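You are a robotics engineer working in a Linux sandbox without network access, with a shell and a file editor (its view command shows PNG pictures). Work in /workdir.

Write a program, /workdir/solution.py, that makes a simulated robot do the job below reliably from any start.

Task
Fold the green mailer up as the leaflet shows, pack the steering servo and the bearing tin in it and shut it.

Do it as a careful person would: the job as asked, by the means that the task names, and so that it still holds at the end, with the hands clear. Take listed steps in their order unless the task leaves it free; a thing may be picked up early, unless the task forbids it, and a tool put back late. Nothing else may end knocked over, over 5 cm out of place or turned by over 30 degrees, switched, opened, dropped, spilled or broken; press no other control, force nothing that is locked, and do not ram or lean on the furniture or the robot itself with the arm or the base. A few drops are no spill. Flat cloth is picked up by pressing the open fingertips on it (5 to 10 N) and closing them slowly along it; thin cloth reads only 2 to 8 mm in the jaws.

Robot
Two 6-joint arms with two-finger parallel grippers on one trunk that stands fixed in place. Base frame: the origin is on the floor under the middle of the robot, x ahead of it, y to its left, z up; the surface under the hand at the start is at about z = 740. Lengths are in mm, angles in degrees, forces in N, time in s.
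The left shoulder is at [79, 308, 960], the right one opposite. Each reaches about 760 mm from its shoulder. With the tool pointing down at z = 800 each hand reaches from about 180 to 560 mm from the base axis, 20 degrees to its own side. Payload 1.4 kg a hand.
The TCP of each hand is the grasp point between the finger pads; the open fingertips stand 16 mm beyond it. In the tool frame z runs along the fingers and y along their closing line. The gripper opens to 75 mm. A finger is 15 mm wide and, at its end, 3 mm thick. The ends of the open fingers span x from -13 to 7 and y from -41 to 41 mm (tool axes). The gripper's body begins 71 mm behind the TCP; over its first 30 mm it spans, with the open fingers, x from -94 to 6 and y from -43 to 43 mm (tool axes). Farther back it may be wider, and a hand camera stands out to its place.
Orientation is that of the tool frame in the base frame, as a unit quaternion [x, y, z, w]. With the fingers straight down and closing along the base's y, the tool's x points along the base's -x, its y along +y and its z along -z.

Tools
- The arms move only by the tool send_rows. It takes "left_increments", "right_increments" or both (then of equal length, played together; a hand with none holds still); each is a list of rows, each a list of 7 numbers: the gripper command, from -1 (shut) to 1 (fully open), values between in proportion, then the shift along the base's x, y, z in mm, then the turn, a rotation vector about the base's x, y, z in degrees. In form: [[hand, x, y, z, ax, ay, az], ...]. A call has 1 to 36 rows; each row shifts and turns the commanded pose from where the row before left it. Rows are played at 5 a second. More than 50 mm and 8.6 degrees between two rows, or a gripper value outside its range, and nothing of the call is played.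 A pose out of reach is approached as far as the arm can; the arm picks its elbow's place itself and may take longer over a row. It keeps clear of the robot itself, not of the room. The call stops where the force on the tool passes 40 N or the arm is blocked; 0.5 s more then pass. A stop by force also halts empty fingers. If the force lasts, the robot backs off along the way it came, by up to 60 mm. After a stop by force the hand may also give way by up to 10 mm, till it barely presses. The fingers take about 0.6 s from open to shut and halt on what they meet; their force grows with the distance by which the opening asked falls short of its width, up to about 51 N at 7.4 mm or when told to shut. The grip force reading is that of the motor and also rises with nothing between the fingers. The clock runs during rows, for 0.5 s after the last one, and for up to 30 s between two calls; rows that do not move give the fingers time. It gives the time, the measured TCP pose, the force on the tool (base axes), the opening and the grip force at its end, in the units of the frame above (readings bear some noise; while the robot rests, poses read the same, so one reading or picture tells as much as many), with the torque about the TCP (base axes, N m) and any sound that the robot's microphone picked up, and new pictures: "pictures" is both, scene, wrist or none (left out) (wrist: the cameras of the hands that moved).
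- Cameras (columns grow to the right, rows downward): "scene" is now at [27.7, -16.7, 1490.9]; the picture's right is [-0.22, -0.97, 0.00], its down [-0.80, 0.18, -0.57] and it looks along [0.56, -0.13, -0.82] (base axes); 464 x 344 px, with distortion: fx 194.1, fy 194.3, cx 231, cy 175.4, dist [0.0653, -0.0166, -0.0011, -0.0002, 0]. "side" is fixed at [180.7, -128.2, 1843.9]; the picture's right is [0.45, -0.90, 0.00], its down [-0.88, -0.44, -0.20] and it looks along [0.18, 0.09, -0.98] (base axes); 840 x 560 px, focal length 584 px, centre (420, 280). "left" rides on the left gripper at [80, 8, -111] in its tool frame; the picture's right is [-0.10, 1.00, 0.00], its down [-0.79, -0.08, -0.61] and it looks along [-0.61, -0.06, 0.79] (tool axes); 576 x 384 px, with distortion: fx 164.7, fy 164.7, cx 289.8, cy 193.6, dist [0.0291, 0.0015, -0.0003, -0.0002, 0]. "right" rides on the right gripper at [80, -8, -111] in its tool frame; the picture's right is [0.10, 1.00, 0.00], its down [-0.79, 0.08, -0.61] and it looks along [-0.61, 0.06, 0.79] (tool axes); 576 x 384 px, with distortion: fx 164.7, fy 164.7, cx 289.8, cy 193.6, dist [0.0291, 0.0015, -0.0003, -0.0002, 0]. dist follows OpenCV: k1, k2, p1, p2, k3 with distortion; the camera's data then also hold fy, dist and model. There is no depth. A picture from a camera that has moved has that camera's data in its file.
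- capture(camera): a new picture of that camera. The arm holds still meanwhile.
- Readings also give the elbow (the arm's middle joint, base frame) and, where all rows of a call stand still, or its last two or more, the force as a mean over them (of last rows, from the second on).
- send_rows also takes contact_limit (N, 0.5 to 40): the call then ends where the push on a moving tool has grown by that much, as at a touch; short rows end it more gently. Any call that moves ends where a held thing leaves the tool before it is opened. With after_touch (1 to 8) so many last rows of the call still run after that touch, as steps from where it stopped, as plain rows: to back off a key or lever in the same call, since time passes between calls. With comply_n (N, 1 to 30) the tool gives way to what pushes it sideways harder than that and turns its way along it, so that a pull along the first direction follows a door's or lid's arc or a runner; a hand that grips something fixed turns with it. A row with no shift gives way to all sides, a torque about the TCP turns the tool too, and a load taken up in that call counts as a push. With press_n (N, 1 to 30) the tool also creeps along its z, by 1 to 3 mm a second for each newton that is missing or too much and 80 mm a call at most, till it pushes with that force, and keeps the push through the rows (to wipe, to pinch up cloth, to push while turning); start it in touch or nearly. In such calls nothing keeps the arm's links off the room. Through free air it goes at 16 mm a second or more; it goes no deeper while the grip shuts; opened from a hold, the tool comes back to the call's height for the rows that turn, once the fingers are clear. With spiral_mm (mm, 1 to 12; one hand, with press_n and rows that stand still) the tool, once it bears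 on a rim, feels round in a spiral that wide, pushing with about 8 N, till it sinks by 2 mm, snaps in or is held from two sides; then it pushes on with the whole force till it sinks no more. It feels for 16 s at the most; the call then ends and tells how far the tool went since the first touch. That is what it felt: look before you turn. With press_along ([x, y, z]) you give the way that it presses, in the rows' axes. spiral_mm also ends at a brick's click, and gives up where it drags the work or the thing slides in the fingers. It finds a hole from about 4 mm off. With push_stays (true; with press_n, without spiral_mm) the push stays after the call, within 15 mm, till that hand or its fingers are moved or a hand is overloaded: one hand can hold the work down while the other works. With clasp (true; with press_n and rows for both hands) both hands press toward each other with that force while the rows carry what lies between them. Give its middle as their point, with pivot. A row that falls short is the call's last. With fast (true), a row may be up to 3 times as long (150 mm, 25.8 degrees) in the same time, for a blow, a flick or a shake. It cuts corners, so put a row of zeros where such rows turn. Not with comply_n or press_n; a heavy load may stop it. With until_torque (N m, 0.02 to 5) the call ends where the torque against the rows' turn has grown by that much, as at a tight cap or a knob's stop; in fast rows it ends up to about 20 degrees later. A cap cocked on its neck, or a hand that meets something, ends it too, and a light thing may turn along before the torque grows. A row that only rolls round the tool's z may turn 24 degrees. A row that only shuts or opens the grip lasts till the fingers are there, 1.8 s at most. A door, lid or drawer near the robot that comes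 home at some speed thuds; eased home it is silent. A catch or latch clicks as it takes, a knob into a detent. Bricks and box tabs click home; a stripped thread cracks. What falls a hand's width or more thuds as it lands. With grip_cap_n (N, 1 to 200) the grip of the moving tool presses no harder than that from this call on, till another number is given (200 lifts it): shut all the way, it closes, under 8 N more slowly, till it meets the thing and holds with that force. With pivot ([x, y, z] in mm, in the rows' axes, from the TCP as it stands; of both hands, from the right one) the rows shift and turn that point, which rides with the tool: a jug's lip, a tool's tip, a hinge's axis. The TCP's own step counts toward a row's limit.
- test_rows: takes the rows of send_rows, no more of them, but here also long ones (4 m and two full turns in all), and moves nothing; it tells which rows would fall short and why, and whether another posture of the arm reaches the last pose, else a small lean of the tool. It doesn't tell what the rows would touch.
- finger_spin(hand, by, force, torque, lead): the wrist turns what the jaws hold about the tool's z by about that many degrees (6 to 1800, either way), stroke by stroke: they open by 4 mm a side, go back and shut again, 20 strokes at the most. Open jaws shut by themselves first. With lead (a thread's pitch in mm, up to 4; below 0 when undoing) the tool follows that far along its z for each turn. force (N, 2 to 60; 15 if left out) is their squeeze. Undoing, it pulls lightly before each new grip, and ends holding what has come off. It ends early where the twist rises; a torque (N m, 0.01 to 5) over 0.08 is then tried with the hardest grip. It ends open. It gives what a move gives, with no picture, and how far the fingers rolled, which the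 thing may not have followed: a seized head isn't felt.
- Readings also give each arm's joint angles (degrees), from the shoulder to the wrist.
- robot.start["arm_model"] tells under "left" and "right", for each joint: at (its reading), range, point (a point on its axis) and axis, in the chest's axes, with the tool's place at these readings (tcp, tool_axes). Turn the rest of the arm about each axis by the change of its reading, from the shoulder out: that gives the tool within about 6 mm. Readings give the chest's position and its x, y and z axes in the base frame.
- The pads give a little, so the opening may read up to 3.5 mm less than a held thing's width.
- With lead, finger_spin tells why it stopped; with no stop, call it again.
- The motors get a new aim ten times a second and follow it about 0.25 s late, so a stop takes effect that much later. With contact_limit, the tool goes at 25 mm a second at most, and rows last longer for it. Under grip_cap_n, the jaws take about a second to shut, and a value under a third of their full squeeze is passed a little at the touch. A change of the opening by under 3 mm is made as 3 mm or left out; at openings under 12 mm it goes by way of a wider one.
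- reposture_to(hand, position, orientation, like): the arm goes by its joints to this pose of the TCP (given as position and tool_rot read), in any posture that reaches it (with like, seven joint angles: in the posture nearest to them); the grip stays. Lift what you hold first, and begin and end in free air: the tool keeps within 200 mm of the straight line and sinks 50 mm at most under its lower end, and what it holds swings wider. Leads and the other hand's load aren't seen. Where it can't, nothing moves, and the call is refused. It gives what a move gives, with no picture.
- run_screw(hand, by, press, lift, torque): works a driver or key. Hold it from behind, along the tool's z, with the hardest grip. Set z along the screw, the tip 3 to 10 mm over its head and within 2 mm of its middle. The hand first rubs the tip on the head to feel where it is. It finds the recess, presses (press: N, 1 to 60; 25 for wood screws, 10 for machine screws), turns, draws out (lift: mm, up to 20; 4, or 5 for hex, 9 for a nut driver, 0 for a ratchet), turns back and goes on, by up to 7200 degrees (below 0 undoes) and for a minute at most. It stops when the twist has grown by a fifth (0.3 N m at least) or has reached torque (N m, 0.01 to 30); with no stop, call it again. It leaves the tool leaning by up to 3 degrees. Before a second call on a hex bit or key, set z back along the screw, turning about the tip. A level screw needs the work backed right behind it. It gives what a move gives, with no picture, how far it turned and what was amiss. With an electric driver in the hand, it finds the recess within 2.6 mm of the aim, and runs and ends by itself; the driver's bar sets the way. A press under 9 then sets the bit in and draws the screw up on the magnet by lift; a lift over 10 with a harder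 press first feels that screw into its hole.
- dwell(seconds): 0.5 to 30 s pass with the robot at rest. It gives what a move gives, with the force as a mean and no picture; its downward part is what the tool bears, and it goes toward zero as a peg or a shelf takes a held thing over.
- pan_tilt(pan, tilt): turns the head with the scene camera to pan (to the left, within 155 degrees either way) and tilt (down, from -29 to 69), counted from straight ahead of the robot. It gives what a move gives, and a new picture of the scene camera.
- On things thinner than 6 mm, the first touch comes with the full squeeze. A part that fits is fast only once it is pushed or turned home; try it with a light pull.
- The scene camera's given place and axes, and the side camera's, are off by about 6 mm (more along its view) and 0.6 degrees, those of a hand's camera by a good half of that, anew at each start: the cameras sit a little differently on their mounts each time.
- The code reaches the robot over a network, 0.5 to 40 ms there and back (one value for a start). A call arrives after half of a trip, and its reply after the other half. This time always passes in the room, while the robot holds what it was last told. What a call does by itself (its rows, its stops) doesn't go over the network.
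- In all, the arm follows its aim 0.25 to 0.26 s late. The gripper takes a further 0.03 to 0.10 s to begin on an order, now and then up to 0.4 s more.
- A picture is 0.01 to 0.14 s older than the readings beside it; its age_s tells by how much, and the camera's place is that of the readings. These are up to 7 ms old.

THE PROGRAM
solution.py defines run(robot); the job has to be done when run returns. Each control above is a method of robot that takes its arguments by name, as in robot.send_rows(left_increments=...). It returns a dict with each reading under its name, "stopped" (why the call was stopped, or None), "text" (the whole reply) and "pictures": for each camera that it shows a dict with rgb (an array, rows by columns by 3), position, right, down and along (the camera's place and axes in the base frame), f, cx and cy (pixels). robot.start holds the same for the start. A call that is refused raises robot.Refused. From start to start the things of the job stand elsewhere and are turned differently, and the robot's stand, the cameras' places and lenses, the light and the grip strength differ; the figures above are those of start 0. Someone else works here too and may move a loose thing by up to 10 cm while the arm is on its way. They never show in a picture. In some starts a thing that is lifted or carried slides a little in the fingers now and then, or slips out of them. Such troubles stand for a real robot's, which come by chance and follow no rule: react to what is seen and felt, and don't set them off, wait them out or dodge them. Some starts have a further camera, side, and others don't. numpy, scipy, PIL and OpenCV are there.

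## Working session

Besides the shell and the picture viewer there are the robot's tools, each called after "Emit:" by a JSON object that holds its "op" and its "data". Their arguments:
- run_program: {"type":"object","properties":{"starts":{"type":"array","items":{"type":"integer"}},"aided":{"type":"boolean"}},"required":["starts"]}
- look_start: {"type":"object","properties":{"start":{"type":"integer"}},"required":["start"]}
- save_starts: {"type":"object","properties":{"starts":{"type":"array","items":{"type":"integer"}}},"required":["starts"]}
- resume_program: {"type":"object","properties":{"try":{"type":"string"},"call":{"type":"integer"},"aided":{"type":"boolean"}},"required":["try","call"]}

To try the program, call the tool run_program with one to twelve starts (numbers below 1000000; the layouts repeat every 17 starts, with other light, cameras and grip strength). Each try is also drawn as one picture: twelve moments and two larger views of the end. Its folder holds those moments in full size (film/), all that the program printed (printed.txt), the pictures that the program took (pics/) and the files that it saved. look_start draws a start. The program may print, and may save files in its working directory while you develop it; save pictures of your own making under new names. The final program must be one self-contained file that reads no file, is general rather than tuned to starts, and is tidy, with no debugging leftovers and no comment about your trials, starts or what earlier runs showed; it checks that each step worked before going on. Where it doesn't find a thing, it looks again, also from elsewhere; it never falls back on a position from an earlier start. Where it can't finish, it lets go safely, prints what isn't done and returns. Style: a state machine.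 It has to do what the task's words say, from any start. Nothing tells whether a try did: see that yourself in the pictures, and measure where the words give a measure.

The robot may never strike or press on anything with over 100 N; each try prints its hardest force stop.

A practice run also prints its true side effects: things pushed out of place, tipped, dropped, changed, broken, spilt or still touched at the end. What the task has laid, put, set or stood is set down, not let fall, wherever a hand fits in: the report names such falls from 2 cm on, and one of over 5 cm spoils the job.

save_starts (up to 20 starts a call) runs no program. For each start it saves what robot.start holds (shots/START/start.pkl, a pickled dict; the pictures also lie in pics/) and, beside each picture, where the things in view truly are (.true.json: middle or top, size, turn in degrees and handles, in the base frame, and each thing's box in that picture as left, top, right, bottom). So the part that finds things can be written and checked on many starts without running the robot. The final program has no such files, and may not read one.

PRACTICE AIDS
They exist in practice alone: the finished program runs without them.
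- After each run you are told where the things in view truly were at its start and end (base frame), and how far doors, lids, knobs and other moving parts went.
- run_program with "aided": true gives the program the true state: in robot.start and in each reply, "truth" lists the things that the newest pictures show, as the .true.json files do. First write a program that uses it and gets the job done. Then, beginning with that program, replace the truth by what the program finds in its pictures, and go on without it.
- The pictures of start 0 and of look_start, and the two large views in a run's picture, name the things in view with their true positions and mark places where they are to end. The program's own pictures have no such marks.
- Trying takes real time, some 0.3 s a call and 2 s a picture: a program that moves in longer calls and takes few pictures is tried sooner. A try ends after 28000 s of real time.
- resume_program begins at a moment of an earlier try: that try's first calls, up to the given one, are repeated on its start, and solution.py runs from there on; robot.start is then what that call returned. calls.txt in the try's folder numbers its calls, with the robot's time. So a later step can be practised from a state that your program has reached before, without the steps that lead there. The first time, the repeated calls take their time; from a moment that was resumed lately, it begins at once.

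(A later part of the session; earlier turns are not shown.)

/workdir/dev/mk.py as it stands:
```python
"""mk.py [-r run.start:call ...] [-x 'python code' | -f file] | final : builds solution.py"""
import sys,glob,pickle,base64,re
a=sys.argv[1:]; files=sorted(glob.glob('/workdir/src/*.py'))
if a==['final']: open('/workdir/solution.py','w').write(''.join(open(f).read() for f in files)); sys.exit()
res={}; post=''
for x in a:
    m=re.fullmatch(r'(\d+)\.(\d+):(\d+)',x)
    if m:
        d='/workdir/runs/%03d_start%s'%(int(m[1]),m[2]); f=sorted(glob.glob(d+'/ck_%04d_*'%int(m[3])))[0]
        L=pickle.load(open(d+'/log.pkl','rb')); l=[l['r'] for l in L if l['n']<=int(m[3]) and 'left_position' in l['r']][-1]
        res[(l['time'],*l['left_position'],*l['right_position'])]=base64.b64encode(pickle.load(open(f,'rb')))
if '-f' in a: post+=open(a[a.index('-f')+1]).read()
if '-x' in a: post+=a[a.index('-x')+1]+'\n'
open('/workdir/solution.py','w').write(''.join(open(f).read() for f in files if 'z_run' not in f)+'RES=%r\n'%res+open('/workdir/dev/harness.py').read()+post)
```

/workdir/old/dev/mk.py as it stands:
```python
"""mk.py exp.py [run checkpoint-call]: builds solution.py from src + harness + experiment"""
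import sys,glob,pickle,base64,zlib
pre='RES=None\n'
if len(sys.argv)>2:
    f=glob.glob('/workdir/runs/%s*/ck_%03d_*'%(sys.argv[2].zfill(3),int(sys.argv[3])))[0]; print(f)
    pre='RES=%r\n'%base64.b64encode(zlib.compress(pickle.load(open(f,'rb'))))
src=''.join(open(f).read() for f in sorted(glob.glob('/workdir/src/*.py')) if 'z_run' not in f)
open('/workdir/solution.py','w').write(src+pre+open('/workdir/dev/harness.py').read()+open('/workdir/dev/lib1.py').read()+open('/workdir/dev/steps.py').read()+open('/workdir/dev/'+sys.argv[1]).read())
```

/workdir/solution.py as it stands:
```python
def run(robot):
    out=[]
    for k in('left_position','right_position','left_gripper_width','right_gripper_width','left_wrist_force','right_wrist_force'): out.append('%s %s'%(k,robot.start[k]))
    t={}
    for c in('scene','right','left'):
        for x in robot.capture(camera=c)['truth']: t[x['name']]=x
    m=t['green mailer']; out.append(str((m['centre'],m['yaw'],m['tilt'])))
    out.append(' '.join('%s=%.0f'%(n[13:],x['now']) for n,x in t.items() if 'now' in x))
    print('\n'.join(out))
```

```bash
cd /workdir; cut -c1-230 runs/143_*/log.txt
```

```text
319 make_side right
     (393,3) -88 e(2,2) -0.5  front=85(-0) oR=20(+0)
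      351 press_side:3  R(78,26,31) e(-8,-9,3) r(-1,1,2) F(2,-7,11) w19 front=81 back=75 oR=90 tR=47 iR=115 feR=89 beR=89 (423,14) -85 t0
      353 press_side:4  R(82,26,29) e(-5,-9,5) r(-1,-1,2) F(3,-9,13) w8 tR=55 iR=124 (423,14) -85 t0
      355 press_side:6  R(76,32,22) e(-11,-3,6) r(1,1,2) F(2,-7,23) w13 back=77 tR=52 (424,15) -84 t0
      358 press_side:6  R(77,35,20) e(-11,-0,7) r(2,2,2) F(-0,-2,21) w12 back=80 tR=56 iR=120 (424,14) -84 t0
      361 press_side:6  R(77,36,18) e(-10,1,9) r(2,2,1) F(1,-2,23) w10 tR=59 (424,14) -84 t0
      364 press_side:6  R(77,38,15) e(-10,3,8) r(2,2,1) F(1,-3,21) w10 (424,14) -85 t0
      367 press_side:6  R(77,38,15) e(-10,3,11) r(2,2,1) F(2,-5,25) w9 tR=60 (424,14) -85 t0
      370 press_side:6  R(78,38,13) e(-10,3,12) r(2,1,2) F(2,-5,27) w9 (424,14) -85 t0
      373 press_side:6  R(78,38,12) e(-9,3,14) r(2,1,2) F(2,-6,29) w9 (424,14) -85 t1
      376 press_side:6  R(78,38,11) e(-9,3,16) r(2,1,2) F(2,-7,29) w9 (424,14) -84 t1
      379 press_side:6  R(78,39,11) e(-10,4,19) r(2,1,2) F(5,-9,33) w9 (425,15) -84 t1
      382 press_side:6  R(77,40,11) e(-10,5,19) r(2,1,2) F(5,-10,34) w9 (425,15) -84 t1
      385 press_side:11  R(79,10,33) e(-7,18,9) r(4,2,-1) F(0,3,-1) w16 front=87 tR=49 iR=118 (419,9) -88 t7
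     (412,7) -86 e(1,-0) -0.2  front=76(+0) oR=52(-1) tR=32(+49) iR=72(+18) feR=86(+3) beR=83(+13)
392 make_side left
     (413,4) -87 e(1,-1) -0.2  front=87(-3) tR=32(+49) iR=72(+13) beR=83(+17) oL=19(+0)
      420 press_side:3  L(-87,24,21) e(-1,-11,-7) r(-3,1,-1) F(-0,-1,2) w14 feR=88 oL=90 tL=63 iL=111 feL=90 beL=90 (419,6) -88 t0
      422 press_side:4  L(-89,26,21) e(-2,-9,-3) r(-2,1,-0) F(-1,-2,6) w8 front=86 back=82 tL=66 iL=114 (420,6) -88 t0
      424 press_side:6  L(-86,29,19) e(1,-6,3) r(-0,0,-1) F(-1,-6,25) w9 tL=70 iL=110 (420,6) -88 t0
    426 heard click, click
      427 press_side:6  L(-86,30,17) e(1,-5,4) r(-0,0,-0) F(-1,-6,27) w9 back=87 tL=82 iL=99 (421,6) -88 t0
      430 press_side:11  L(-86,-6,25) e(0,2,1) r(1,-0,-0) F(-1,-2,-1) w16 front=88 beR=84 tL=85 iL=94 (421,6) -88 t2
     (417,2) -87 e(1,-0) -0.7  tR=32(+49) iR=72(+11)
437 shift 
     (394,0) -92 e(1,-0) -0.1  tR=32(+49)
456 make_side right
     (393,1) -91 e(-1,1) -0.9 TILT3 tR=32(+49) iR=72(-6)
      474 press_side:3  R(84,27,23) e(-2,-8,-4) r(-2,0,1) F(0,-0,2) w16 oR=90 tR=51 iR=120 feR=90 beR=90 tL=84 iL=96 (400,4) -89 t3
      476 press_side:4  R(88,28,23) e(0,-7,-1) r(-1,-1,1) F(0,-2,6) w8 tR=57 (401,4) -89 t3
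      478 press_side:6  R(83,31,18) e(-4,-4,2) r(0,0,1) F(0,-4,24) w9 tR=68 iR=112 (401,4) -89 t0
      481 press_side:6  R(83,32,17) e(-4,-3,4) r(1,1,1) F(-0,-3,25) w9 front=86 tR=79 iR=102 (401,4) -88 t0
    482 heard click, click
      484 press_side:11  R(84,-7,25) e(-2,1,1) r(1,0,0) F(-0,-2,-1) w16 front=90 iR=99 (401,4) -89 t4
     (394,3) -89 e(-1,0) 0.1 
491 END fold_wing
```

```bash
cd /workdir
python3 dev/mk.py final; awk 'length>120' solution.py; wc solution.py; python3 -c "import solution"; python3 -m pyflakes solution.py 2>/dev/null; cp -r src old/src_144; cp solution.py old/final_144.py
```

```text
  2192  14137 112731 solution.py
```

Emit:
{"op": "run_program", "data": {"starts": [8001,8002,8003,8004,8005,8006,8007,8008,8009,8010,8011,8012]}}

```text
start 8001: the program ran to its end; ended at 1188 s after 547 calls; force stops 0; side effects: none; picture: runs/144_start8001/film.png
truly, at the start (base frame, mm): green mailer middle [440.0, 125.0, 741.0], turned -70.0 degrees; steering servo middle [480.0, 342.0, 750.0], turned -82.0 degrees; green mailer inside top [443.0, 126.0, 743.0], turned -70.0 degrees; bearing tin middle [436.0, -275.0, 748.0], turned -84.0 degrees; green mailer left inner wall middle [377.0, 300.0, 741.0], turned to 0.0 degrees (shut 90.0, open 0.0); green mailer left wall top middle [388.0, 269.0, 741.0], turned to 0.0 degrees (shut 90.0, open 0.0); green mailer left outer wall middle [399.0, 238.0, 741.0], turned to -0.0 degrees (shut 90.0, open 0.0); green mailer left front ear middle [325.0, 202.0, 741.0], turned to -0.0 degrees (shut 90.0, open 0.0); green mailer left back ear middle [479.0, 257.0, 741.0], turned to 0.0 degrees (shut 90.0, open 0.0)
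truly, at the end (base frame, mm): green mailer middle [384.0, -1.0, 741.0], turned -97.0 degrees; steering servo middle [392.0, 28.0, 753.0], turned -5.0 degrees; green mailer inside top [388.0, -1.0, 743.0], turned -97.0 degrees; bearing tin middle [381.0, -29.0, 751.0], turned -93.0 degrees; green mailer right wall top middle [374.0, -88.0, 801.0], turned to 80.5 degrees (shut 90.0, open 0.0); green mailer left wall top middle [394.0, 86.0, 801.0], turned to 80.7 degrees (shut 90.0, open 0.0); green mailer left front ear middle [363.0, 90.0, 770.0], turned to 89.5 degrees (shut 90.0, open 0.0); green mailer right front ear middle [344.0, -84.0, 770.0], turned to 89.5 degrees (shut 90.0, open 0.0); green mailer right outer wall middle [374.0, -91.0, 771.0], turned to 89.6 degrees (shut 90.0, open 0.0); green mailer left outer wall middle [394.0, 89.0, 771.0], turned to 89.6 degrees (shut 90.0, open 0.0); green mailer right inner wall middle [374.0, -84.0, 773.0], turned to 98.7 degrees (shut 90.0, open 0.0); green mailer right lid wing middle [376.0, -79.0, 777.0], turned to 93.7 degrees (shut 90.0, open 0.0); green mailer left inner wall middle [394.0, 82.0, 773.0], turned to 98.5 degrees (shut 90.0, open 0.0); green mailer right back ear middle [403.0, -91.0, 769.0], turned to 89.5 degrees (shut 90.0, open 0.0); green mailer left lid wing middle [394.0, 76.0, 777.0], turned to 94.1 degrees (shut 90.0, open 0.0); green mailer left back ear middle [423.0, 83.0, 769.0], turned to 89.5 degrees (shut 90.0, open 0.0)
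truly, parts that move: green mailer left inner wall turns from 90 (shut) to 0 (open) degrees: 0 at the start, -0.5 to 108.3 on the way, 98.5 at the end; green mailer left wall top turns from 90 (shut) to 0 (open) degrees: 0 at the start, -4.9 to 98.3 on the way, 80.7 at the end; green mailer left outer wall turns from 90 (shut) to 0 (open) degrees: -0 at the start, -0 to 90.4 on the way, 89.6 at the end; green mailer left front ear turns from 90 (shut) to 0 (open) degrees: -0 at the start, -14.8 to 147 on the way, 89.5 at the end; green mailer left back ear turns from 90 (shut) to 0 (open) degrees: 0 at the start, -0.9 to 137.8 on the way, 89.5 at the end; green mailer left lid wing turns from 90 (shut) to 0 (open) degrees: 0 at the start, 0 to 157.4 on the way, 94.1 at the end; green mailer front wall turns from 90 (shut) to 0 (open) degrees: 0 at the start, 0 to 142 on the way, 89.2 at the end; green mailer back wall turns from 90 (shut) to 0 (open) degrees: -0 at the start, -0.1 to 91.3 on the way, 91.2 at the end
shut: the tuck flap hasn't followed the fingers
The mailer is folded, packed and shut.

start 8002: the program ran to its end; ended at 1199 s after 551 calls; force stops 0; side effects: none; picture: runs/144_start8002/film.png
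truly, at the start (base frame, mm): green mailer middle [471.0, 0.0, 741.0], turned -78.0 degrees; steering servo middle [559.0, 279.0, 750.0], turned -104.0 degrees; green mailer inside top [475.0, 1.0, 743.0], turned -78.0 degrees; bearing tin middle [525.0, -394.0, 748.0], turned -75.0 degrees; green mailer left inner wall middle [432.0, 181.0, 741.0], turned to 0.0 degrees (shut 90.0, open 0.0); green mailer left wall top middle [439.0, 150.0, 741.0], turned to 0.0 degrees (shut 90.0, open 0.0); green mailer right inner wall middle [510.0, -182.0, 741.0], turned to 0.0 degrees (shut 90.0, open 0.0)
truly, at the end (base frame, mm): green mailer middle [395.0, 10.0, 741.0], turned -98.0 degrees; steering servo middle [406.0, 33.0, 753.0], turned 172.0 degrees; green mailer inside top [399.0, 9.0, 743.0], turned -98.0 degrees; bearing tin middle [395.0, -20.0, 751.0], turned -85.0 degrees; green mailer right wall top middle [382.0, -77.0, 801.0], turned to 79.4 degrees (shut 90.0, open 0.0); green mailer left front ear middle [377.0, 101.0, 770.0], turned to 89.5 degrees (shut 90.0, open 0.0); green mailer left wall top middle [407.0, 97.0, 801.0], turned to 84.0 degrees (shut 90.0, open 0.0); green mailer right front ear middle [352.0, -72.0, 770.0], turned to 89.5 degrees (shut 90.0, open 0.0); green mailer right outer wall middle [382.0, -80.0, 771.0], turned to 89.6 degrees (shut 90.0, open 0.0); green mailer left outer wall middle [408.0, 100.0, 771.0], turned to 89.6 degrees (shut 90.0, open 0.0); green mailer right inner wall middle [383.0, -73.0, 773.0], turned to 99.8 degrees (shut 90.0, open 0.0); green mailer left inner wall middle [407.0, 93.0, 772.0], turned to 95.2 degrees (shut 90.0, open 0.0); green mailer right lid wing middle [384.0, -68.0, 777.0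], turned to 93.0 degrees (shut 90.0, open 0.0); green mailer left lid wing middle [407.0, 87.0, 777.0], turned to 94.2 degrees (shut 90.0, open 0.0); green mailer right back ear middle [412.0, -81.0, 769.0], turned to 89.5 degrees (shut 90.0, open 0.0); green mailer left back ear middle [437.0, 92.0, 769.0], turned to 89.5 degrees (shut 90.0, open 0.0)
truly, parts that move: green mailer left inner wall turns from 90 (shut) to 0 (open) degrees: 0 at the start, -0.6 to 108.8 on the way, 95.2 at the end; green mailer left wall top turns from 90 (shut) to 0 (open) degrees: 0 at the start, -0.3 to 98.5 on the way, 84 at the end; green mailer right inner wall turns from 90 (shut) to 0 (open) degrees: 0 at the start, -0.1 to 111.8 on the way, 99.8 at the end; green mailer right front ear turns from 90 (shut) to 0 (open) degrees: -0 at the start, -14 to 141.9 on the way, 89.5 at the end; green mailer left front ear turns from 90 (shut) to 0 (open) degrees: -0 at the start, -14 to 144.9 on the way, 89.5 at the end; green mailer right wall top turns from 90 (shut) to 0 (open) degrees: 0 at the start, -0.1 to 87.9 on the way, 79.4 at the end; green mailer left outer wall turns from 90 (shut) to 0 (open) degrees: -0 at the start, -0.6 to 90.4 on the way, 89.6 at the end; green mailer front wall turns from 90 (shut) to 0 (open) degrees: 0 at the start, 0 to 141.6 on the way, 89.2 at the end
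The mailer is folded, packed and shut.

start 8003: the program ran to its end; ended at 1187 s after 547 calls; force stops 0; side effects: none; picture: runs/144_start8003/film.png
truly, at the start (base frame, mm): green mailer middle [279.0, 63.0, 741.0], turned -78.0 degrees; steering servo middle [380.0, 336.0, 750.0], turned -76.0 degrees; green mailer inside top [283.0, 64.0, 743.0], turned -78.0 degrees; bearing tin middle [379.0, -311.0, 748.0], turned -120.0 degrees; green mailer right outer wall middle [304.0, -54.0, 741.0], turned to -0.0 degrees (shut 90.0, open 0.0); green mailer right front ear middle [221.0, -62.0, 741.0], turned to -0.0 degrees (shut 90.0, open 0.0); green mailer right wall top middle [310.0, -87.0, 741.0], turned to 0.0 degrees (shut 90.0, open 0.0); green mailer right inner wall middle [317.0, -118.0, 741.0], turned to 0.0 degrees (shut 90.0, open 0.0); green mailer left back ear middle [336.0, 189.0, 741.0], turned to 0.0 degrees (shut 90.0, open 0.0); green mailer left outer wall middle [254.0, 181.0, 741.0], turned to -0.0 degrees (shut 90.0, open 0.0); green mailer right back ear middle [382.0, -28.0, 741.0], turned to 0.0 degrees (shut 90.0, open 0.0); green mailer back wall middle [361.0, 81.0, 741.0], turned to -0.0 degrees (shut 90.0, open 0.0); green mailer left wall top middle [247.0, 214.0, 741.0], turned to 0.0 degrees (shut 90.0, open 0.0); green mailer front wall middle [197.0, 46.0, 741.0], turned to 0.0 degrees (shut 90.0, open 0.0); green mailer left inner wall middle [241.0, 245.0, 741.0], turned to 0.0 degrees (shut 90.0, open 0.0); green mailer left front ear middle [176.0, 155.0, 741.0], turned to -0.0 degrees (shut 90.0, open 0.0)
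truly, at the end (base frame, mm): green mailer middle [383.0, 9.0, 741.0], turned -99.0 degrees; steering servo middle [394.0, 39.0, 753.0], turned -8.0 degrees; bearing tin middle [381.0, -23.0, 751.0], turned -132.0 degrees; green mailer left front ear middle [367.0, 100.0, 770.0], turned to 89.5 degrees (shut 90.0, open 0.0); green mailer left wall top middle [398.0, 95.0, 801.0], turned to 83.6 degrees (shut 90.0, open 0.0); green mailer right wall top middle [369.0, -78.0, 801.0], turned to 81.5 degrees (shut 90.0, open 0.0); green mailer left outer wall middle [398.0, 98.0, 771.0], turned to 89.6 degrees (shut 90.0, open 0.0); blue phase lead middle [604.0, 467.0, 750.0]; green mailer left inner wall middle [397.0, 91.0, 772.0], turned to 95.6 degrees (shut 90.0, open 0.0); green mailer right front ear middle [339.0, -73.0, 770.0], turned to 89.5 degrees (shut 90.0, open 0.0); orange phase lead middle [603.0, -409.0, 750.0]; green mailer left lid wing middle [397.0, 85.0, 777.0], turned to 94.9 degrees (shut 90.0, open 0.0); green mailer right outer wall middle [368.0, -81.0, 771.0], turned to 89.6 degrees (shut 90.0, open 0.0); green mailer right inner wall middle [369.0, -74.0, 773.0], turned to 97.7 degrees (shut 90.0, open 0.0); yellow phase lead middle [603.0, 557.0, 750.0]; green mailer left back ear middle [427.0, 90.0, 769.0], turned to 89.5 degrees (shut 90.0, open 0.0)
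truly, parts that move: green mailer right outer wall turns from 90 (shut) to 0 (open) degrees: -0 at the start, -0 to 90.4 on the way, 89.6 at the end; green mailer right front ear turns from 90 (shut) to 0 (open) degrees: -0 at the start, -16.6 to 144.6 on the way, 89.5 at the end; green mailer right wall top turns from 90 (shut) to 0 (open) degrees: 0 at the start, -0.1 to 90.3 on the way, 81.5 at the end; green mailer right inner wall turns from 90 (shut) to 0 (open) degrees: 0 at the start, 0 to 111 on the way, 97.7 at the end; green mailer left back ear turns from 90 (shut) to 0 (open) degrees: 0 at the start, -0.7 to 139.2 on the way, 89.5 at the end; green mailer left outer wall turns from 90 (shut) to 0 (open) degrees: -0 at the start, -0 to 90.4 on the way, 89.6 at the end; green mailer right back ear turns from 90 (shut) to 0 (open) degrees: 0 at the start, -11.2 to 139.6 on the way, 89.5 at the end; green mailer back wall turns from 90 (shut) to 0 (open) degrees: -0 at the start, -0 to 91.3 on the way, 91.1 at the end
The mailer is folded, packed and shut.

start 8004: the program ran to its end; ended at 1130 s after 522 calls; force stops 0; side effects: none; picture: runs/144_start8004/film.png
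truly, at the start (base frame, mm): green mailer middle [299.0, -6.0, 741.0], turned -118.0 degrees; steering servo middle [337.0, 376.0, 750.0], turned -106.0 degrees; green mailer inside top [302.0, -7.0, 743.0], turned -118.0 degrees; bearing tin middle [358.0, -277.0, 748.0], turned -97.0 degrees; green mailer right back ear middle [320.0, -142.0, 741.0], turned to 0.0 degrees (shut 90.0, open 0.0); green mailer right lid wing middle [399.0, -172.0, 741.0], turned to 0.0 degrees (shut 90.0, open 0.0); green mailer left inner wall middle [385.0, 159.0, 741.0], turned to 0.0 degrees (shut 90.0, open 0.0); green mailer left wall top middle [370.0, 130.0, 741.0], turned to 0.0 degrees (shut 90.0, open 0.0); green mailer left outer wall middle [355.0, 101.0, 741.0], turned to -0.0 degrees (shut 90.0, open 0.0); green mailer left front ear middle [278.0, 131.0, 741.0], turned to -0.0 degrees (shut 90.0, open 0.0); green mailer back wall middle [373.0, -44.0, 741.0], turned to -0.0 degrees (shut 90.0, open 0.0); green mailer lid middle [445.0, -82.0, 741.0], turned to -0.0 degrees (shut 90.0, open 0.0); green mailer right outer wall middle [243.0, -112.0, 741.0], turned to -0.0 degrees (shut 90.0, open 0.0); green mailer right wall top middle [227.0, -141.0, 741.0], turned to 0.0 degrees (shut 90.0, open 0.0); green mailer right inner wall middle [212.0, -170.0, 741.0], turned to 0.0 degrees (shut 90.0, open 0.0); green mailer left back ear middle [423.0, 55.0, 741.0], turned to 0.0 degrees (shut 90.0, open 0.0)
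truly, at the end (base frame, mm): green mailer middle [400.0, 10.0, 741.0], turned -100.0 degrees; steering servo middle [408.0, 36.0, 753.0], turned 171.0 degrees; green mailer inside top [404.0, 9.0, 743.0], turned -100.0 degrees; bearing tin middle [396.0, -18.0, 751.0], turned -153.0 degrees; green mailer left front ear middle [386.0, 101.0, 770.0], turned to 89.5 degrees (shut 90.0, open 0.0); green mailer left wall top middle [416.0, 96.0, 801.0], turned to 83.3 degrees (shut 90.0, open 0.0); orange phase lead middle [603.0, -409.0, 750.0]; blue phase lead middle [604.0, 467.0, 750.0]; green mailer left outer wall middle [417.0, 99.0, 771.0], turned to 89.6 degrees (shut 90.0, open 0.0); green mailer right wall top middle [384.0, -77.0, 801.0], turned to 81.2 degrees (shut 90.0, open 0.0); green mailer left inner wall middle [416.0, 92.0, 772.0], turned to 96.0 degrees (shut 90.0, open 0.0); green mailer left lid wing middle [415.0, 86.0, 777.0], turned to 95.5 degrees (shut 90.0, open 0.0); green mailer right front ear middle [354.0, -71.0, 770.0], turned to 89.5 degrees (shut 90.0, open 0.0); green mailer right outer wall middle [384.0, -80.0, 771.0], turned to 89.6 degrees (shut 90.0, open 0.0); yellow phase lead middle [603.0, 557.0, 750.0]; green mailer right inner wall middle [385.0, -73.0, 773.0], turned to 98.1 degrees (shut 90.0, open 0.0)
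truly, parts that move: green mailer right back ear turns from 90 (shut) to 0 (open) degrees: 0 at the start, -9.9 to 137.9 on the way, 89.5 at the end; green mailer right lid wing turns from 90 (shut) to 0 (open) degrees: 0 at the start, 0 to 157.9 on the way, 93.4 at the end; green mailer left inner wall turns from 90 (shut) to 0 (open) degrees: 0 at the start, 0 to 106.5 on the way, 96 at the end; green mailer left wall top turns from 90 (shut) to 0 (open) degrees: 0 at the start, 0 to 98.8 on the way, 83.3 at the end; green mailer left outer wall turns from 90 (shut) to 0 (open) degrees: -0 at the start, -0 to 90.4 on the way, 89.6 at the end; green mailer left front ear turns from 90 (shut) to 0 (open) degrees: -0 at the start, -17.1 to 146.3 on the way, 89.5 at the end; green mailer back wall turns from 90 (shut) to 0 (open) degrees: -0 at the start, -0 to 91.3 on the way, 91.2 at the end; green mailer lid turns from 90 (shut) to 0 (open) degrees: -0 at the start, -3.6 to 91.3 on the way, 91.3 at the end
The mailer is folded, packed and shut.

start 8005: the program ran to its end; ended at 1170 s after 537 calls; force stops 0; side effects: none; picture: runs/144_start8005/film.png
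truly, at the start (base frame, mm): green mailer middle [364.0, -44.0, 741.0], turned -73.0 degrees; steering servo middle [481.0, 223.0, 750.0], turned -75.0 degrees; green mailer inside top [367.0, -43.0, 743.0], turned -73.0 degrees; bearing tin middle [467.0, -410.0, 748.0], turned -74.0 degrees; green mailer right inner wall middle [419.0, -221.0, 741.0], turned to 0.0 degrees (shut 90.0, open 0.0); green mailer right front ear middle [318.0, -175.0, 741.0], turned to -0.0 degrees (shut 90.0, open 0.0); yellow phase lead middle [703.0, 457.0, 750.0]; green mailer left inner wall middle [308.0, 133.0, 741.0], turned to 0.0 degrees (shut 90.0, open 0.0); green mailer right wall top middle [409.0, -191.0, 741.0], turned to 0.0 degrees (shut 90.0, open 0.0); blue phase lead middle [704.0, 367.0, 750.0]; green mailer right outer wall middle [400.0, -159.0, 741.0], turned to -0.0 degrees (shut 90.0, open 0.0); first lead board middle [728.0, 412.0, 743.0], turned -90.0 degrees; green mailer left wall top middle [318.0, 102.0, 741.0], turned to 0.0 degrees (shut 90.0, open 0.0)
truly, at the end (base frame, mm): green mailer middle [393.0, 0.0, 741.0], turned -99.0 degrees; steering servo middle [407.0, 27.0, 753.0], turned -5.0 degrees; green mailer inside top [397.0, -1.0, 743.0], turned -99.0 degrees; bearing tin middle [386.0, -26.0, 751.0], turned -84.0 degrees; green mailer right wall top middle [379.0, -87.0, 801.0], turned to 81.1 degrees (shut 90.0, open 0.0); green mailer left front ear middle [376.0, 91.0, 770.0], turned to 89.5 degrees (shut 90.0, open 0.0); green mailer left wall top middle [406.0, 86.0, 801.0], turned to 83.9 degrees (shut 90.0, open 0.0); green mailer right front ear middle [349.0, -82.0, 770.0], turned to 89.5 degrees (shut 90.0, open 0.0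); green mailer right outer wall middle [379.0, -90.0, 771.0], turned to 89.6 degrees (shut 90.0, open 0.0); green mailer left outer wall middle [407.0, 90.0, 771.0], turned to 89.6 degrees (shut 90.0, open 0.0); green mailer right inner wall middle [380.0, -83.0, 773.0], turned to 98.1 degrees (shut 90.0, open 0.0); green mailer right lid wing middle [381.0, -78.0, 777.0], turned to 93.1 degrees (shut 90.0, open 0.0); green mailer left inner wall middle [406.0, 83.0, 772.0], turned to 95.3 degrees (shut 90.0, open 0.0); green mailer right back ear middle [408.0, -91.0, 769.0], turned to 89.5 degrees (shut 90.0, open 0.0); green mailer left lid wing middle [406.0, 77.0, 777.0], turned to 93.4 degrees (shut 90.0, open 0.0)
truly, parts that move: green mailer right inner wall turns from 90 (shut) to 0 (open) degrees: 0 at the start, 0 to 112.2 on the way, 98.1 at the end; green mailer right front ear turns from 90 (shut) to 0 (open) degrees: -0 at the start, -13.3 to 142.4 on the way, 89.5 at the end; green mailer left inner wall turns from 90 (shut) to 0 (open) degrees: 0 at the start, -0.5 to 110.4 on the way, 95.3 at the end; green mailer right wall top turns from 90 (shut) to 0 (open) degrees: 0 at the start, 0 to 89.1 on the way, 81.1 at the end; green mailer right outer wall turns from 90 (shut) to 0 (open) degrees: -0 at the start, -0 to 90.4 on the way, 89.6 at the end; green mailer left wall top turns from 90 (shut) to 0 (open) degrees: 0 at the start, -3 to 99.3 on the way, 83.9 at the end; green mailer front wall turns from 90 (shut) to 0 (open) degrees: 0 at the start, 0 to 141.2 on the way, 89.2 at the end; green mailer right back ear turns from 90 (shut) to 0 (open) degrees: 0 at the start, -10.2 to 138.6 on the way, 89.5 at the end
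The mailer is folded, packed and shut.

start 8006: the program ran to its end; ended at 1616 s after 742 calls; force stops 0; side effects: none; picture: runs/144_start8006/film.png
truly, at the start (base frame, mm): green mailer middle [246.0, -22.0, 741.0], turned -122.0 degrees; steering servo middle [349.0, 315.0, 750.0], turned -114.0 degrees; green mailer inside top [249.0, -24.0, 743.0], turned -122.0 degrees; bearing tin middle [337.0, -327.0, 748.0], turned -58.0 degrees; green mailer left wall top middle [328.0, 108.0, 741.0], turned to 0.0 degrees (shut 90.0, open 0.0); green mailer left outer wall middle [310.0, 80.0, 741.0], turned to -0.0 degrees (shut 90.0, open 0.0); green mailer left inner wall middle [345.0, 135.0, 741.0], turned to 0.0 degrees (shut 90.0, open 0.0); green mailer left front ear middle [236.0, 116.0, 741.0], turned to -0.0 degrees (shut 90.0, open 0.0); green mailer left back ear middle [375.0, 28.0, 741.0], turned to 0.0 degrees (shut 90.0, open 0.0); green mailer back wall middle [317.0, -67.0, 741.0], turned to -0.0 degrees (shut 90.0, open 0.0); green mailer right back ear middle [256.0, -160.0, 741.0], turned to 0.0 degrees (shut 90.0, open 0.0); green mailer lid middle [386.0, -110.0, 741.0], turned to -0.0 degrees (shut 90.0, open 0.0); green mailer right lid wing middle [332.0, -196.0, 741.0], turned to 0.0 degrees (shut 90.0, open 0.0); green mailer front wall middle [176.0, 23.0, 741.0], turned to 0.0 degrees (shut 90.0, open 0.0); green mailer right outer wall middle [182.0, -124.0, 741.0], turned to -0.0 degrees (shut 90.0, open 0.0); green mailer tuck flap middle [452.0, -152.0, 741.0], turned to -0.0 degrees (shut 90.0, open 0.0)
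truly, at the end (base frame, mm): green mailer middle [400.0, 3.0, 741.0], turned -96.0 degrees; steering servo middle [412.0, 24.0, 753.0], turned 178.0 degrees; bearing tin middle [402.0, -35.0, 751.0], turned -110.0 degrees; green mailer right wall top middle [391.0, -84.0, 801.0], turned to 79.1 degrees (shut 90.0, open 0.0); orange phase lead middle [603.0, -459.0, 750.0]; green mailer left front ear middle [379.0, 93.0, 770.0], turned to 89.5 degrees (shut 90.0, open 0.0); green mailer left wall top middle [409.0, 90.0, 800.0], turned to 93.8 degrees (shut 90.0, open 0.0); blue phase lead middle [604.0, 417.0, 750.0]; green mailer right outer wall middle [391.0, -87.0, 771.0], turned to 89.6 degrees (shut 90.0, open 0.0); yellow phase lead middle [603.0, 507.0, 750.0]; green mailer right inner wall middle [391.0, -80.0, 773.0], turned to 100.0 degrees (shut 90.0, open 0.0); green mailer left outer wall middle [410.0, 94.0, 771.0], turned to 89.5 degrees (shut 90.0, open 0.0); green mailer right lid wing middle [393.0, -75.0, 777.0], turned to 91.9 degrees (shut 90.0, open 0.0); green mailer left inner wall middle [409.0, 86.0, 771.0], turned to 85.5 degrees (shut 90.0, open 0.0); green mailer left lid wing middle [409.0, 81.0, 777.0], turned to 93.8 degrees (shut 90.0, open 0.0)
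truly, parts that move: green mailer left wall top turns from 90 (shut) to 0 (open) degrees: 0 at the start, 0 to 99.2 on the way, 93.8 at the end; green mailer left outer wall turns from 90 (shut) to 0 (open) degrees: -0 at the start, -0 to 90.4 on the way, 89.5 at the end; green mailer left inner wall turns from 90 (shut) to 0 (open) degrees: 0 at the start, 0 to 107.6 on the way, 85.5 at the end; green mailer left front ear turns from 90 (shut) to 0 (open) degrees: -0 at the start, -16.8 to 143.9 on the way, 89.5 at the end; green mailer left back ear turns from 90 (shut) to 0 (open) degrees: 0 at the start, -0.8 to 139 on the way, 89.5 at the end; green mailer back wall turns from 90 (shut) to 0 (open) degrees: -0 at the start, -0 to 91.3 on the way, 91.2 at the end; green mailer right back ear turns from 90 (shut) to 0 (open) degrees: 0 at the start, -10.7 to 137.5 on the way, 89.5 at the end; green mailer lid turns from 90 (shut) to 0 (open) degrees: -0 at the start, -19.7 to 91.4 on the way, 91.4 at the end
shut: the lid doesn't come down freely
shut: the lid doesn't come down freely
The mailer is folded, packed and shut.

start 8007: the program ran to its end; ended at 1527 s after 710 calls; force stops 1, the hardest at 40 N; side effects: none; picture: runs/144_start8007/film.png
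truly, at the start (base frame, mm): green mailer middle [383.0, -140.0, 741.0], turned -120.0 degrees; steering servo middle [473.0, 240.0, 750.0], turned -125.0 degrees; green mailer inside top [386.0, -142.0, 743.0], turned -120.0 degrees; bearing tin middle [466.0, -376.0, 748.0], turned -86.0 degrees; green mailer left front ear middle [367.0, -3.0, 741.0], turned to -0.0 degrees (shut 90.0, open 0.0); green mailer left wall top middle [459.0, -7.0, 741.0], turned to 0.0 degrees (shut 90.0, open 0.0); green mailer left inner wall middle [475.0, 21.0, 741.0], turned to 0.0 degrees (shut 90.0, open 0.0); green mailer left outer wall middle [443.0, -35.0, 741.0], turned to -0.0 degrees (shut 90.0, open 0.0); green mailer front wall middle [310.0, -98.0, 741.0], turned to 0.0 degrees (shut 90.0, open 0.0); green mailer right inner wall middle [290.0, -301.0, 741.0], turned to 0.0 degrees (shut 90.0, open 0.0); green mailer left back ear middle [509.0, -84.0, 741.0], turned to 0.0 degrees (shut 90.0, open 0.0); green mailer right wall top middle [306.0, -273.0, 741.0], turned to 0.0 degrees (shut 90.0, open 0.0); green mailer right front ear middle [256.0, -195.0, 741.0], turned to -0.0 degrees (shut 90.0, open 0.0); green mailer back wall middle [455.0, -182.0, 741.0], turned to -0.0 degrees (shut 90.0, open 0.0); green mailer right outer wall middle [323.0, -244.0, 741.0], turned to -0.0 degrees (shut 90.0, open 0.0); green mailer right back ear middle [399.0, -277.0, 741.0], turned to 0.0 degrees (shut 90.0, open 0.0)
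truly, at the end (base frame, mm): green mailer middle [397.0, 2.0, 741.0], turned -90.0 degrees; steering servo middle [403.0, 27.0, 753.0], turned -176.0 degrees; green mailer inside top [401.0, 2.0, 743.0], turned -90.0 degrees; bearing tin middle [397.0, -39.0, 751.0], turned -142.0 degrees; green mailer right wall top middle [396.0, -86.0, 801.0], turned to 80.0 degrees (shut 90.0, open 0.0); green mailer left wall top middle [397.0, 89.0, 800.0], turned to 94.0 degrees (shut 90.0, open 0.0); green mailer left lid wing middle [423.0, 80.0, 850.0], turned to 93.1 degrees (shut 90.0, open 0.0); green mailer right lid wing middle [422.0, -77.0, 850.0], turned to 93.4 degrees (shut 90.0, open 0.0); green mailer right front ear middle [366.0, -86.0, 770.0], turned to 89.5 degrees (shut 90.0, open 0.0); green mailer left front ear middle [367.0, 89.0, 770.0], turned to 89.5 degrees (shut 90.0, open 0.0); green mailer right outer wall middle [396.0, -89.0, 771.0], turned to 89.6 degrees (shut 90.0, open 0.0); green mailer left outer wall middle [397.0, 93.0, 771.0], turned to 89.5 degrees (shut 90.0, open 0.0); green mailer right inner wall middle [396.0, -82.0, 773.0], turned to 99.2 degrees (shut 90.0, open 0.0); green mailer left inner wall middle [397.0, 86.0, 771.0], turned to 85.3 degrees (shut 90.0, open 0.0); green mailer right back ear middle [427.0, -86.0, 770.0], turned to 89.5 degrees (shut 90.0, open 0.0); green mailer left back ear middle [427.0, 89.0, 770.0], turned to 89.5 degrees (shut 90.0, open 0.0)
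truly, parts that move: green mailer left front ear turns from 90 (shut) to 0 (open) degrees: -0 at the start, -16.1 to 143.7 on the way, 89.5 at the end; green mailer left wall top turns from 90 (shut) to 0 (open) degrees: 0 at the start, 0 to 98.4 on the way, 94 at the end; green mailer left inner wall turns from 90 (shut) to 0 (open) degrees: 0 at the start, 0 to 107.7 on the way, 85.3 at the end; green mailer left outer wall turns from 90 (shut) to 0 (open) degrees: -0 at the start, -0 to 90.4 on the way, 89.5 at the end; green mailer front wall turns from 90 (shut) to 0 (open) degrees: 0 at the start, 0 to 142.2 on the way, 90 at the end; green mailer right inner wall turns from 90 (shut) to 0 (open) degrees: 0 at the start, -0.5 to 111.2 on the way, 99.2 at the end; green mailer left back ear turns from 90 (shut) to 0 (open) degrees: 0 at the start, -0.9 to 139.6 on the way, 89.5 at the end; green mailer right wall top turns from 90 (shut) to 0 (open) degrees: 0 at the start, -5.9 to 89.6 on the way, 80 at the end
crack_front: stopped in row 14 (right hand): the force on the tool passed its limit at 40 N (the readings are from after the stop); the commanded pose is now the measured one
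shut: the tuck flap hasn't followed the fingers
shut: the lid doesn't come down freely
shift: the mailer has moved
Gave up at the step shut. Not done: shutting the lid.

start 8008: the program ran to its end; ended at 1156 s after 505 calls; force stops 0; side effects: none; picture: runs/144_start8008/film.png
truly, at the start (base frame, mm): green mailer middle [347.0, -81.0, 741.0], turned -75.0 degrees; steering servo middle [400.0, 230.0, 750.0], turned -81.0 degrees; green mailer inside top [351.0, -80.0, 743.0], turned -75.0 degrees; bearing tin middle [402.0, -412.0, 748.0], turned -112.0 degrees; green mailer left outer wall middle [317.0, 36.0, 741.0], turned to -0.0 degrees (shut 90.0, open 0.0); green mailer left front ear middle [240.0, 6.0, 741.0], turned to -0.0 degrees (shut 90.0, open 0.0); green mailer left wall top middle [309.0, 68.0, 741.0], turned to 0.0 degrees (shut 90.0, open 0.0); green mailer left inner wall middle [301.0, 99.0, 741.0], turned to 0.0 degrees (shut 90.0, open 0.0); green mailer right outer wall middle [377.0, -197.0, 741.0], turned to -0.0 degrees (shut 90.0, open 0.0); green mailer left back ear middle [399.0, 47.0, 741.0], turned to 0.0 degrees (shut 90.0, open 0.0); green mailer right front ear middle [296.0, -209.0, 741.0], turned to -0.0 degrees (shut 90.0, open 0.0); green mailer right wall top middle [386.0, -229.0, 741.0], turned to 0.0 degrees (shut 90.0, open 0.0); green mailer front wall middle [267.0, -102.0, 741.0], turned to 0.0 degrees (shut 90.0, open 0.0); green mailer right inner wall middle [394.0, -260.0, 741.0], turned to 0.0 degrees (shut 90.0, open 0.0); green mailer right back ear middle [455.0, -168.0, 741.0], turned to 0.0 degrees (shut 90.0, open 0.0); green mailer back wall middle [428.0, -60.0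, 741.0], turned to -0.0 degrees (shut 90.0, open 0.0)
truly, at the end (base frame, mm): green mailer middle [386.0, 11.0, 741.0], turned -100.0 degrees; steering servo middle [399.0, 38.0, 753.0], turned -8.0 degrees; green mailer inside top [390.0, 11.0, 743.0], turned -100.0 degrees; bearing tin middle [383.0, -18.0, 751.0], turned -123.0 degrees; green mailer left front ear middle [371.0, 103.0, 770.0], turned to 89.5 degrees (shut 90.0, open 0.0); green mailer left wall top middle [402.0, 98.0, 801.0], turned to 84.1 degrees (shut 90.0, open 0.0); green mailer right wall top middle [370.0, -75.0, 801.0], turned to 80.7 degrees (shut 90.0, open 0.0); green mailer left outer wall middle [402.0, 101.0, 771.0], turned to 89.6 degrees (shut 90.0, open 0.0); green mailer left inner wall middle [401.0, 94.0, 772.0], turned to 95.2 degrees (shut 90.0, open 0.0); green mailer right outer wall middle [369.0, -78.0, 771.0], turned to 89.6 degrees (shut 90.0, open 0.0); green mailer left lid wing middle [401.0, 88.0, 777.0], turned to 94.8 degrees (shut 90.0, open 0.0); green mailer right inner wall middle [371.0, -71.0, 773.0], turned to 98.5 degrees (shut 90.0, open 0.0); green mailer right back ear middle [399.0, -80.0, 769.0], turned to 89.5 degrees (shut 90.0, open 0.0); green mailer left back ear middle [431.0, 92.0, 769.0], turned to 89.5 degrees (shut 90.0, open 0.0)
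truly, parts that move: green mailer left outer wall turns from 90 (shut) to 0 (open) degrees: -0 at the start, -0.3 to 90.4 on the way, 89.6 at the end; green mailer left front ear turns from 90 (shut) to 0 (open) degrees: -0 at the start, -20.5 to 144.3 on the way, 89.5 at the end; green mailer left wall top turns from 90 (shut) to 0 (open) degrees: 0 at the start, -3.4 to 99.4 on the way, 84.1 at the end; green mailer left inner wall turns from 90 (shut) to 0 (open) degrees: 0 at the start, -0.7 to 107.7 on the way, 95.2 at the end; green mailer right outer wall turns from 90 (shut) to 0 (open) degrees: -0 at the start, -0 to 90.4 on the way, 89.6 at the end; green mailer left back ear turns from 90 (shut) to 0 (open) degrees: 0 at the start, -1 to 138.8 on the way, 89.5 at the end; green mailer right front ear turns from 90 (shut) to 0 (open) degrees: -0 at the start, -20.5 to 141.2 on the way, 89.5 at the end; green mailer right wall top turns from 90 (shut) to 0 (open) degrees: 0 at the start, 0 to 89.3 on the way, 80.7 at the end
The mailer is folded, packed and shut.

start 8009: the program ran to its end; ended at 1212 s after 548 calls; force stops 1, the hardest at 40 N; side effects: none; picture: runs/144_start8009/film.png
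truly, at the start (base frame, mm): green mailer middle [443.0, 142.0, 741.0], turned -102.0 degrees; steering servo middle [431.0, 402.0, 750.0], turned -120.0 degrees; green mailer inside top [447.0, 141.0, 743.0], turned -102.0 degrees; bearing tin middle [463.0, -230.0, 748.0], turned -66.0 degrees; green mailer front wall middle [361.0, 159.0, 741.0], turned to 0.0 degrees (shut 90.0, open 0.0); green mailer left front ear middle [385.0, 268.0, 741.0], turned to -0.0 degrees (shut 90.0, open 0.0); green mailer left outer wall middle [467.0, 260.0, 741.0], turned to -0.0 degrees (shut 90.0, open 0.0); green mailer left wall top middle [474.0, 292.0, 741.0], turned to 0.0 degrees (shut 90.0, open 0.0); green mailer right front ear middle [340.0, 50.0, 741.0], turned to -0.0 degrees (shut 90.0, open 0.0); green mailer left inner wall middle [481.0, 324.0, 741.0], turned to 0.0 degrees (shut 90.0, open 0.0); green mailer left back ear middle [546.0, 234.0, 741.0], turned to 0.0 degrees (shut 90.0, open 0.0); green mailer right outer wall middle [418.0, 24.0, 741.0], turned to -0.0 degrees (shut 90.0, open 0.0); green mailer back wall middle [525.0, 125.0, 741.0], turned to -0.0 degrees (shut 90.0, open 0.0); green mailer right wall top middle [411.0, -8.0, 741.0], turned to 0.0 degrees (shut 90.0, open 0.0); green mailer right back ear middle [500.0, 16.0, 741.0], turned to 0.0 degrees (shut 90.0, open 0.0); green mailer right inner wall middle [405.0, -40.0, 741.0], turned to 0.0 degrees (shut 90.0, open 0.0)
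truly, at the end (base frame, mm): green mailer middle [397.0, 4.0, 741.0], turned -94.0 degrees; steering servo middle [406.0, 31.0, 753.0], turned 178.0 degrees; green mailer inside top [401.0, 3.0, 743.0], turned -94.0 degrees; bearing tin middle [397.0, -27.0, 751.0], turned -78.0 degrees; green mailer left wall top middle [403.0, 91.0, 801.0], turned to 84.5 degrees (shut 90.0, open 0.0); green mailer left front ear middle [372.0, 93.0, 770.0], turned to 89.5 degrees (shut 90.0, open 0.0); green mailer right wall top middle [391.0, -84.0, 801.0], turned to 83.9 degrees (shut 90.0, open 0.0); green mailer right front ear middle [360.0, -82.0, 770.0], turned to 89.5 degrees (shut 90.0, open 0.0); green mailer left outer wall middle [403.0, 95.0, 771.0], turned to 89.5 degrees (shut 90.0, open 0.0); green mailer right outer wall middle [391.0, -87.0, 771.0], turned to 89.6 degrees (shut 90.0, open 0.0); green mailer left inner wall middle [403.0, 87.0, 772.0], turned to 94.8 degrees (shut 90.0, open 0.0); green mailer left lid wing middle [403.0, 81.0, 777.0], turned to 95.1 degrees (shut 90.0, open 0.0); green mailer right inner wall middle [391.0, -80.0, 772.0], turned to 95.4 degrees (shut 90.0, open 0.0); green mailer right lid wing middle [392.0, -74.0, 777.0], turned to 93.4 degrees (shut 90.0, open 0.0)
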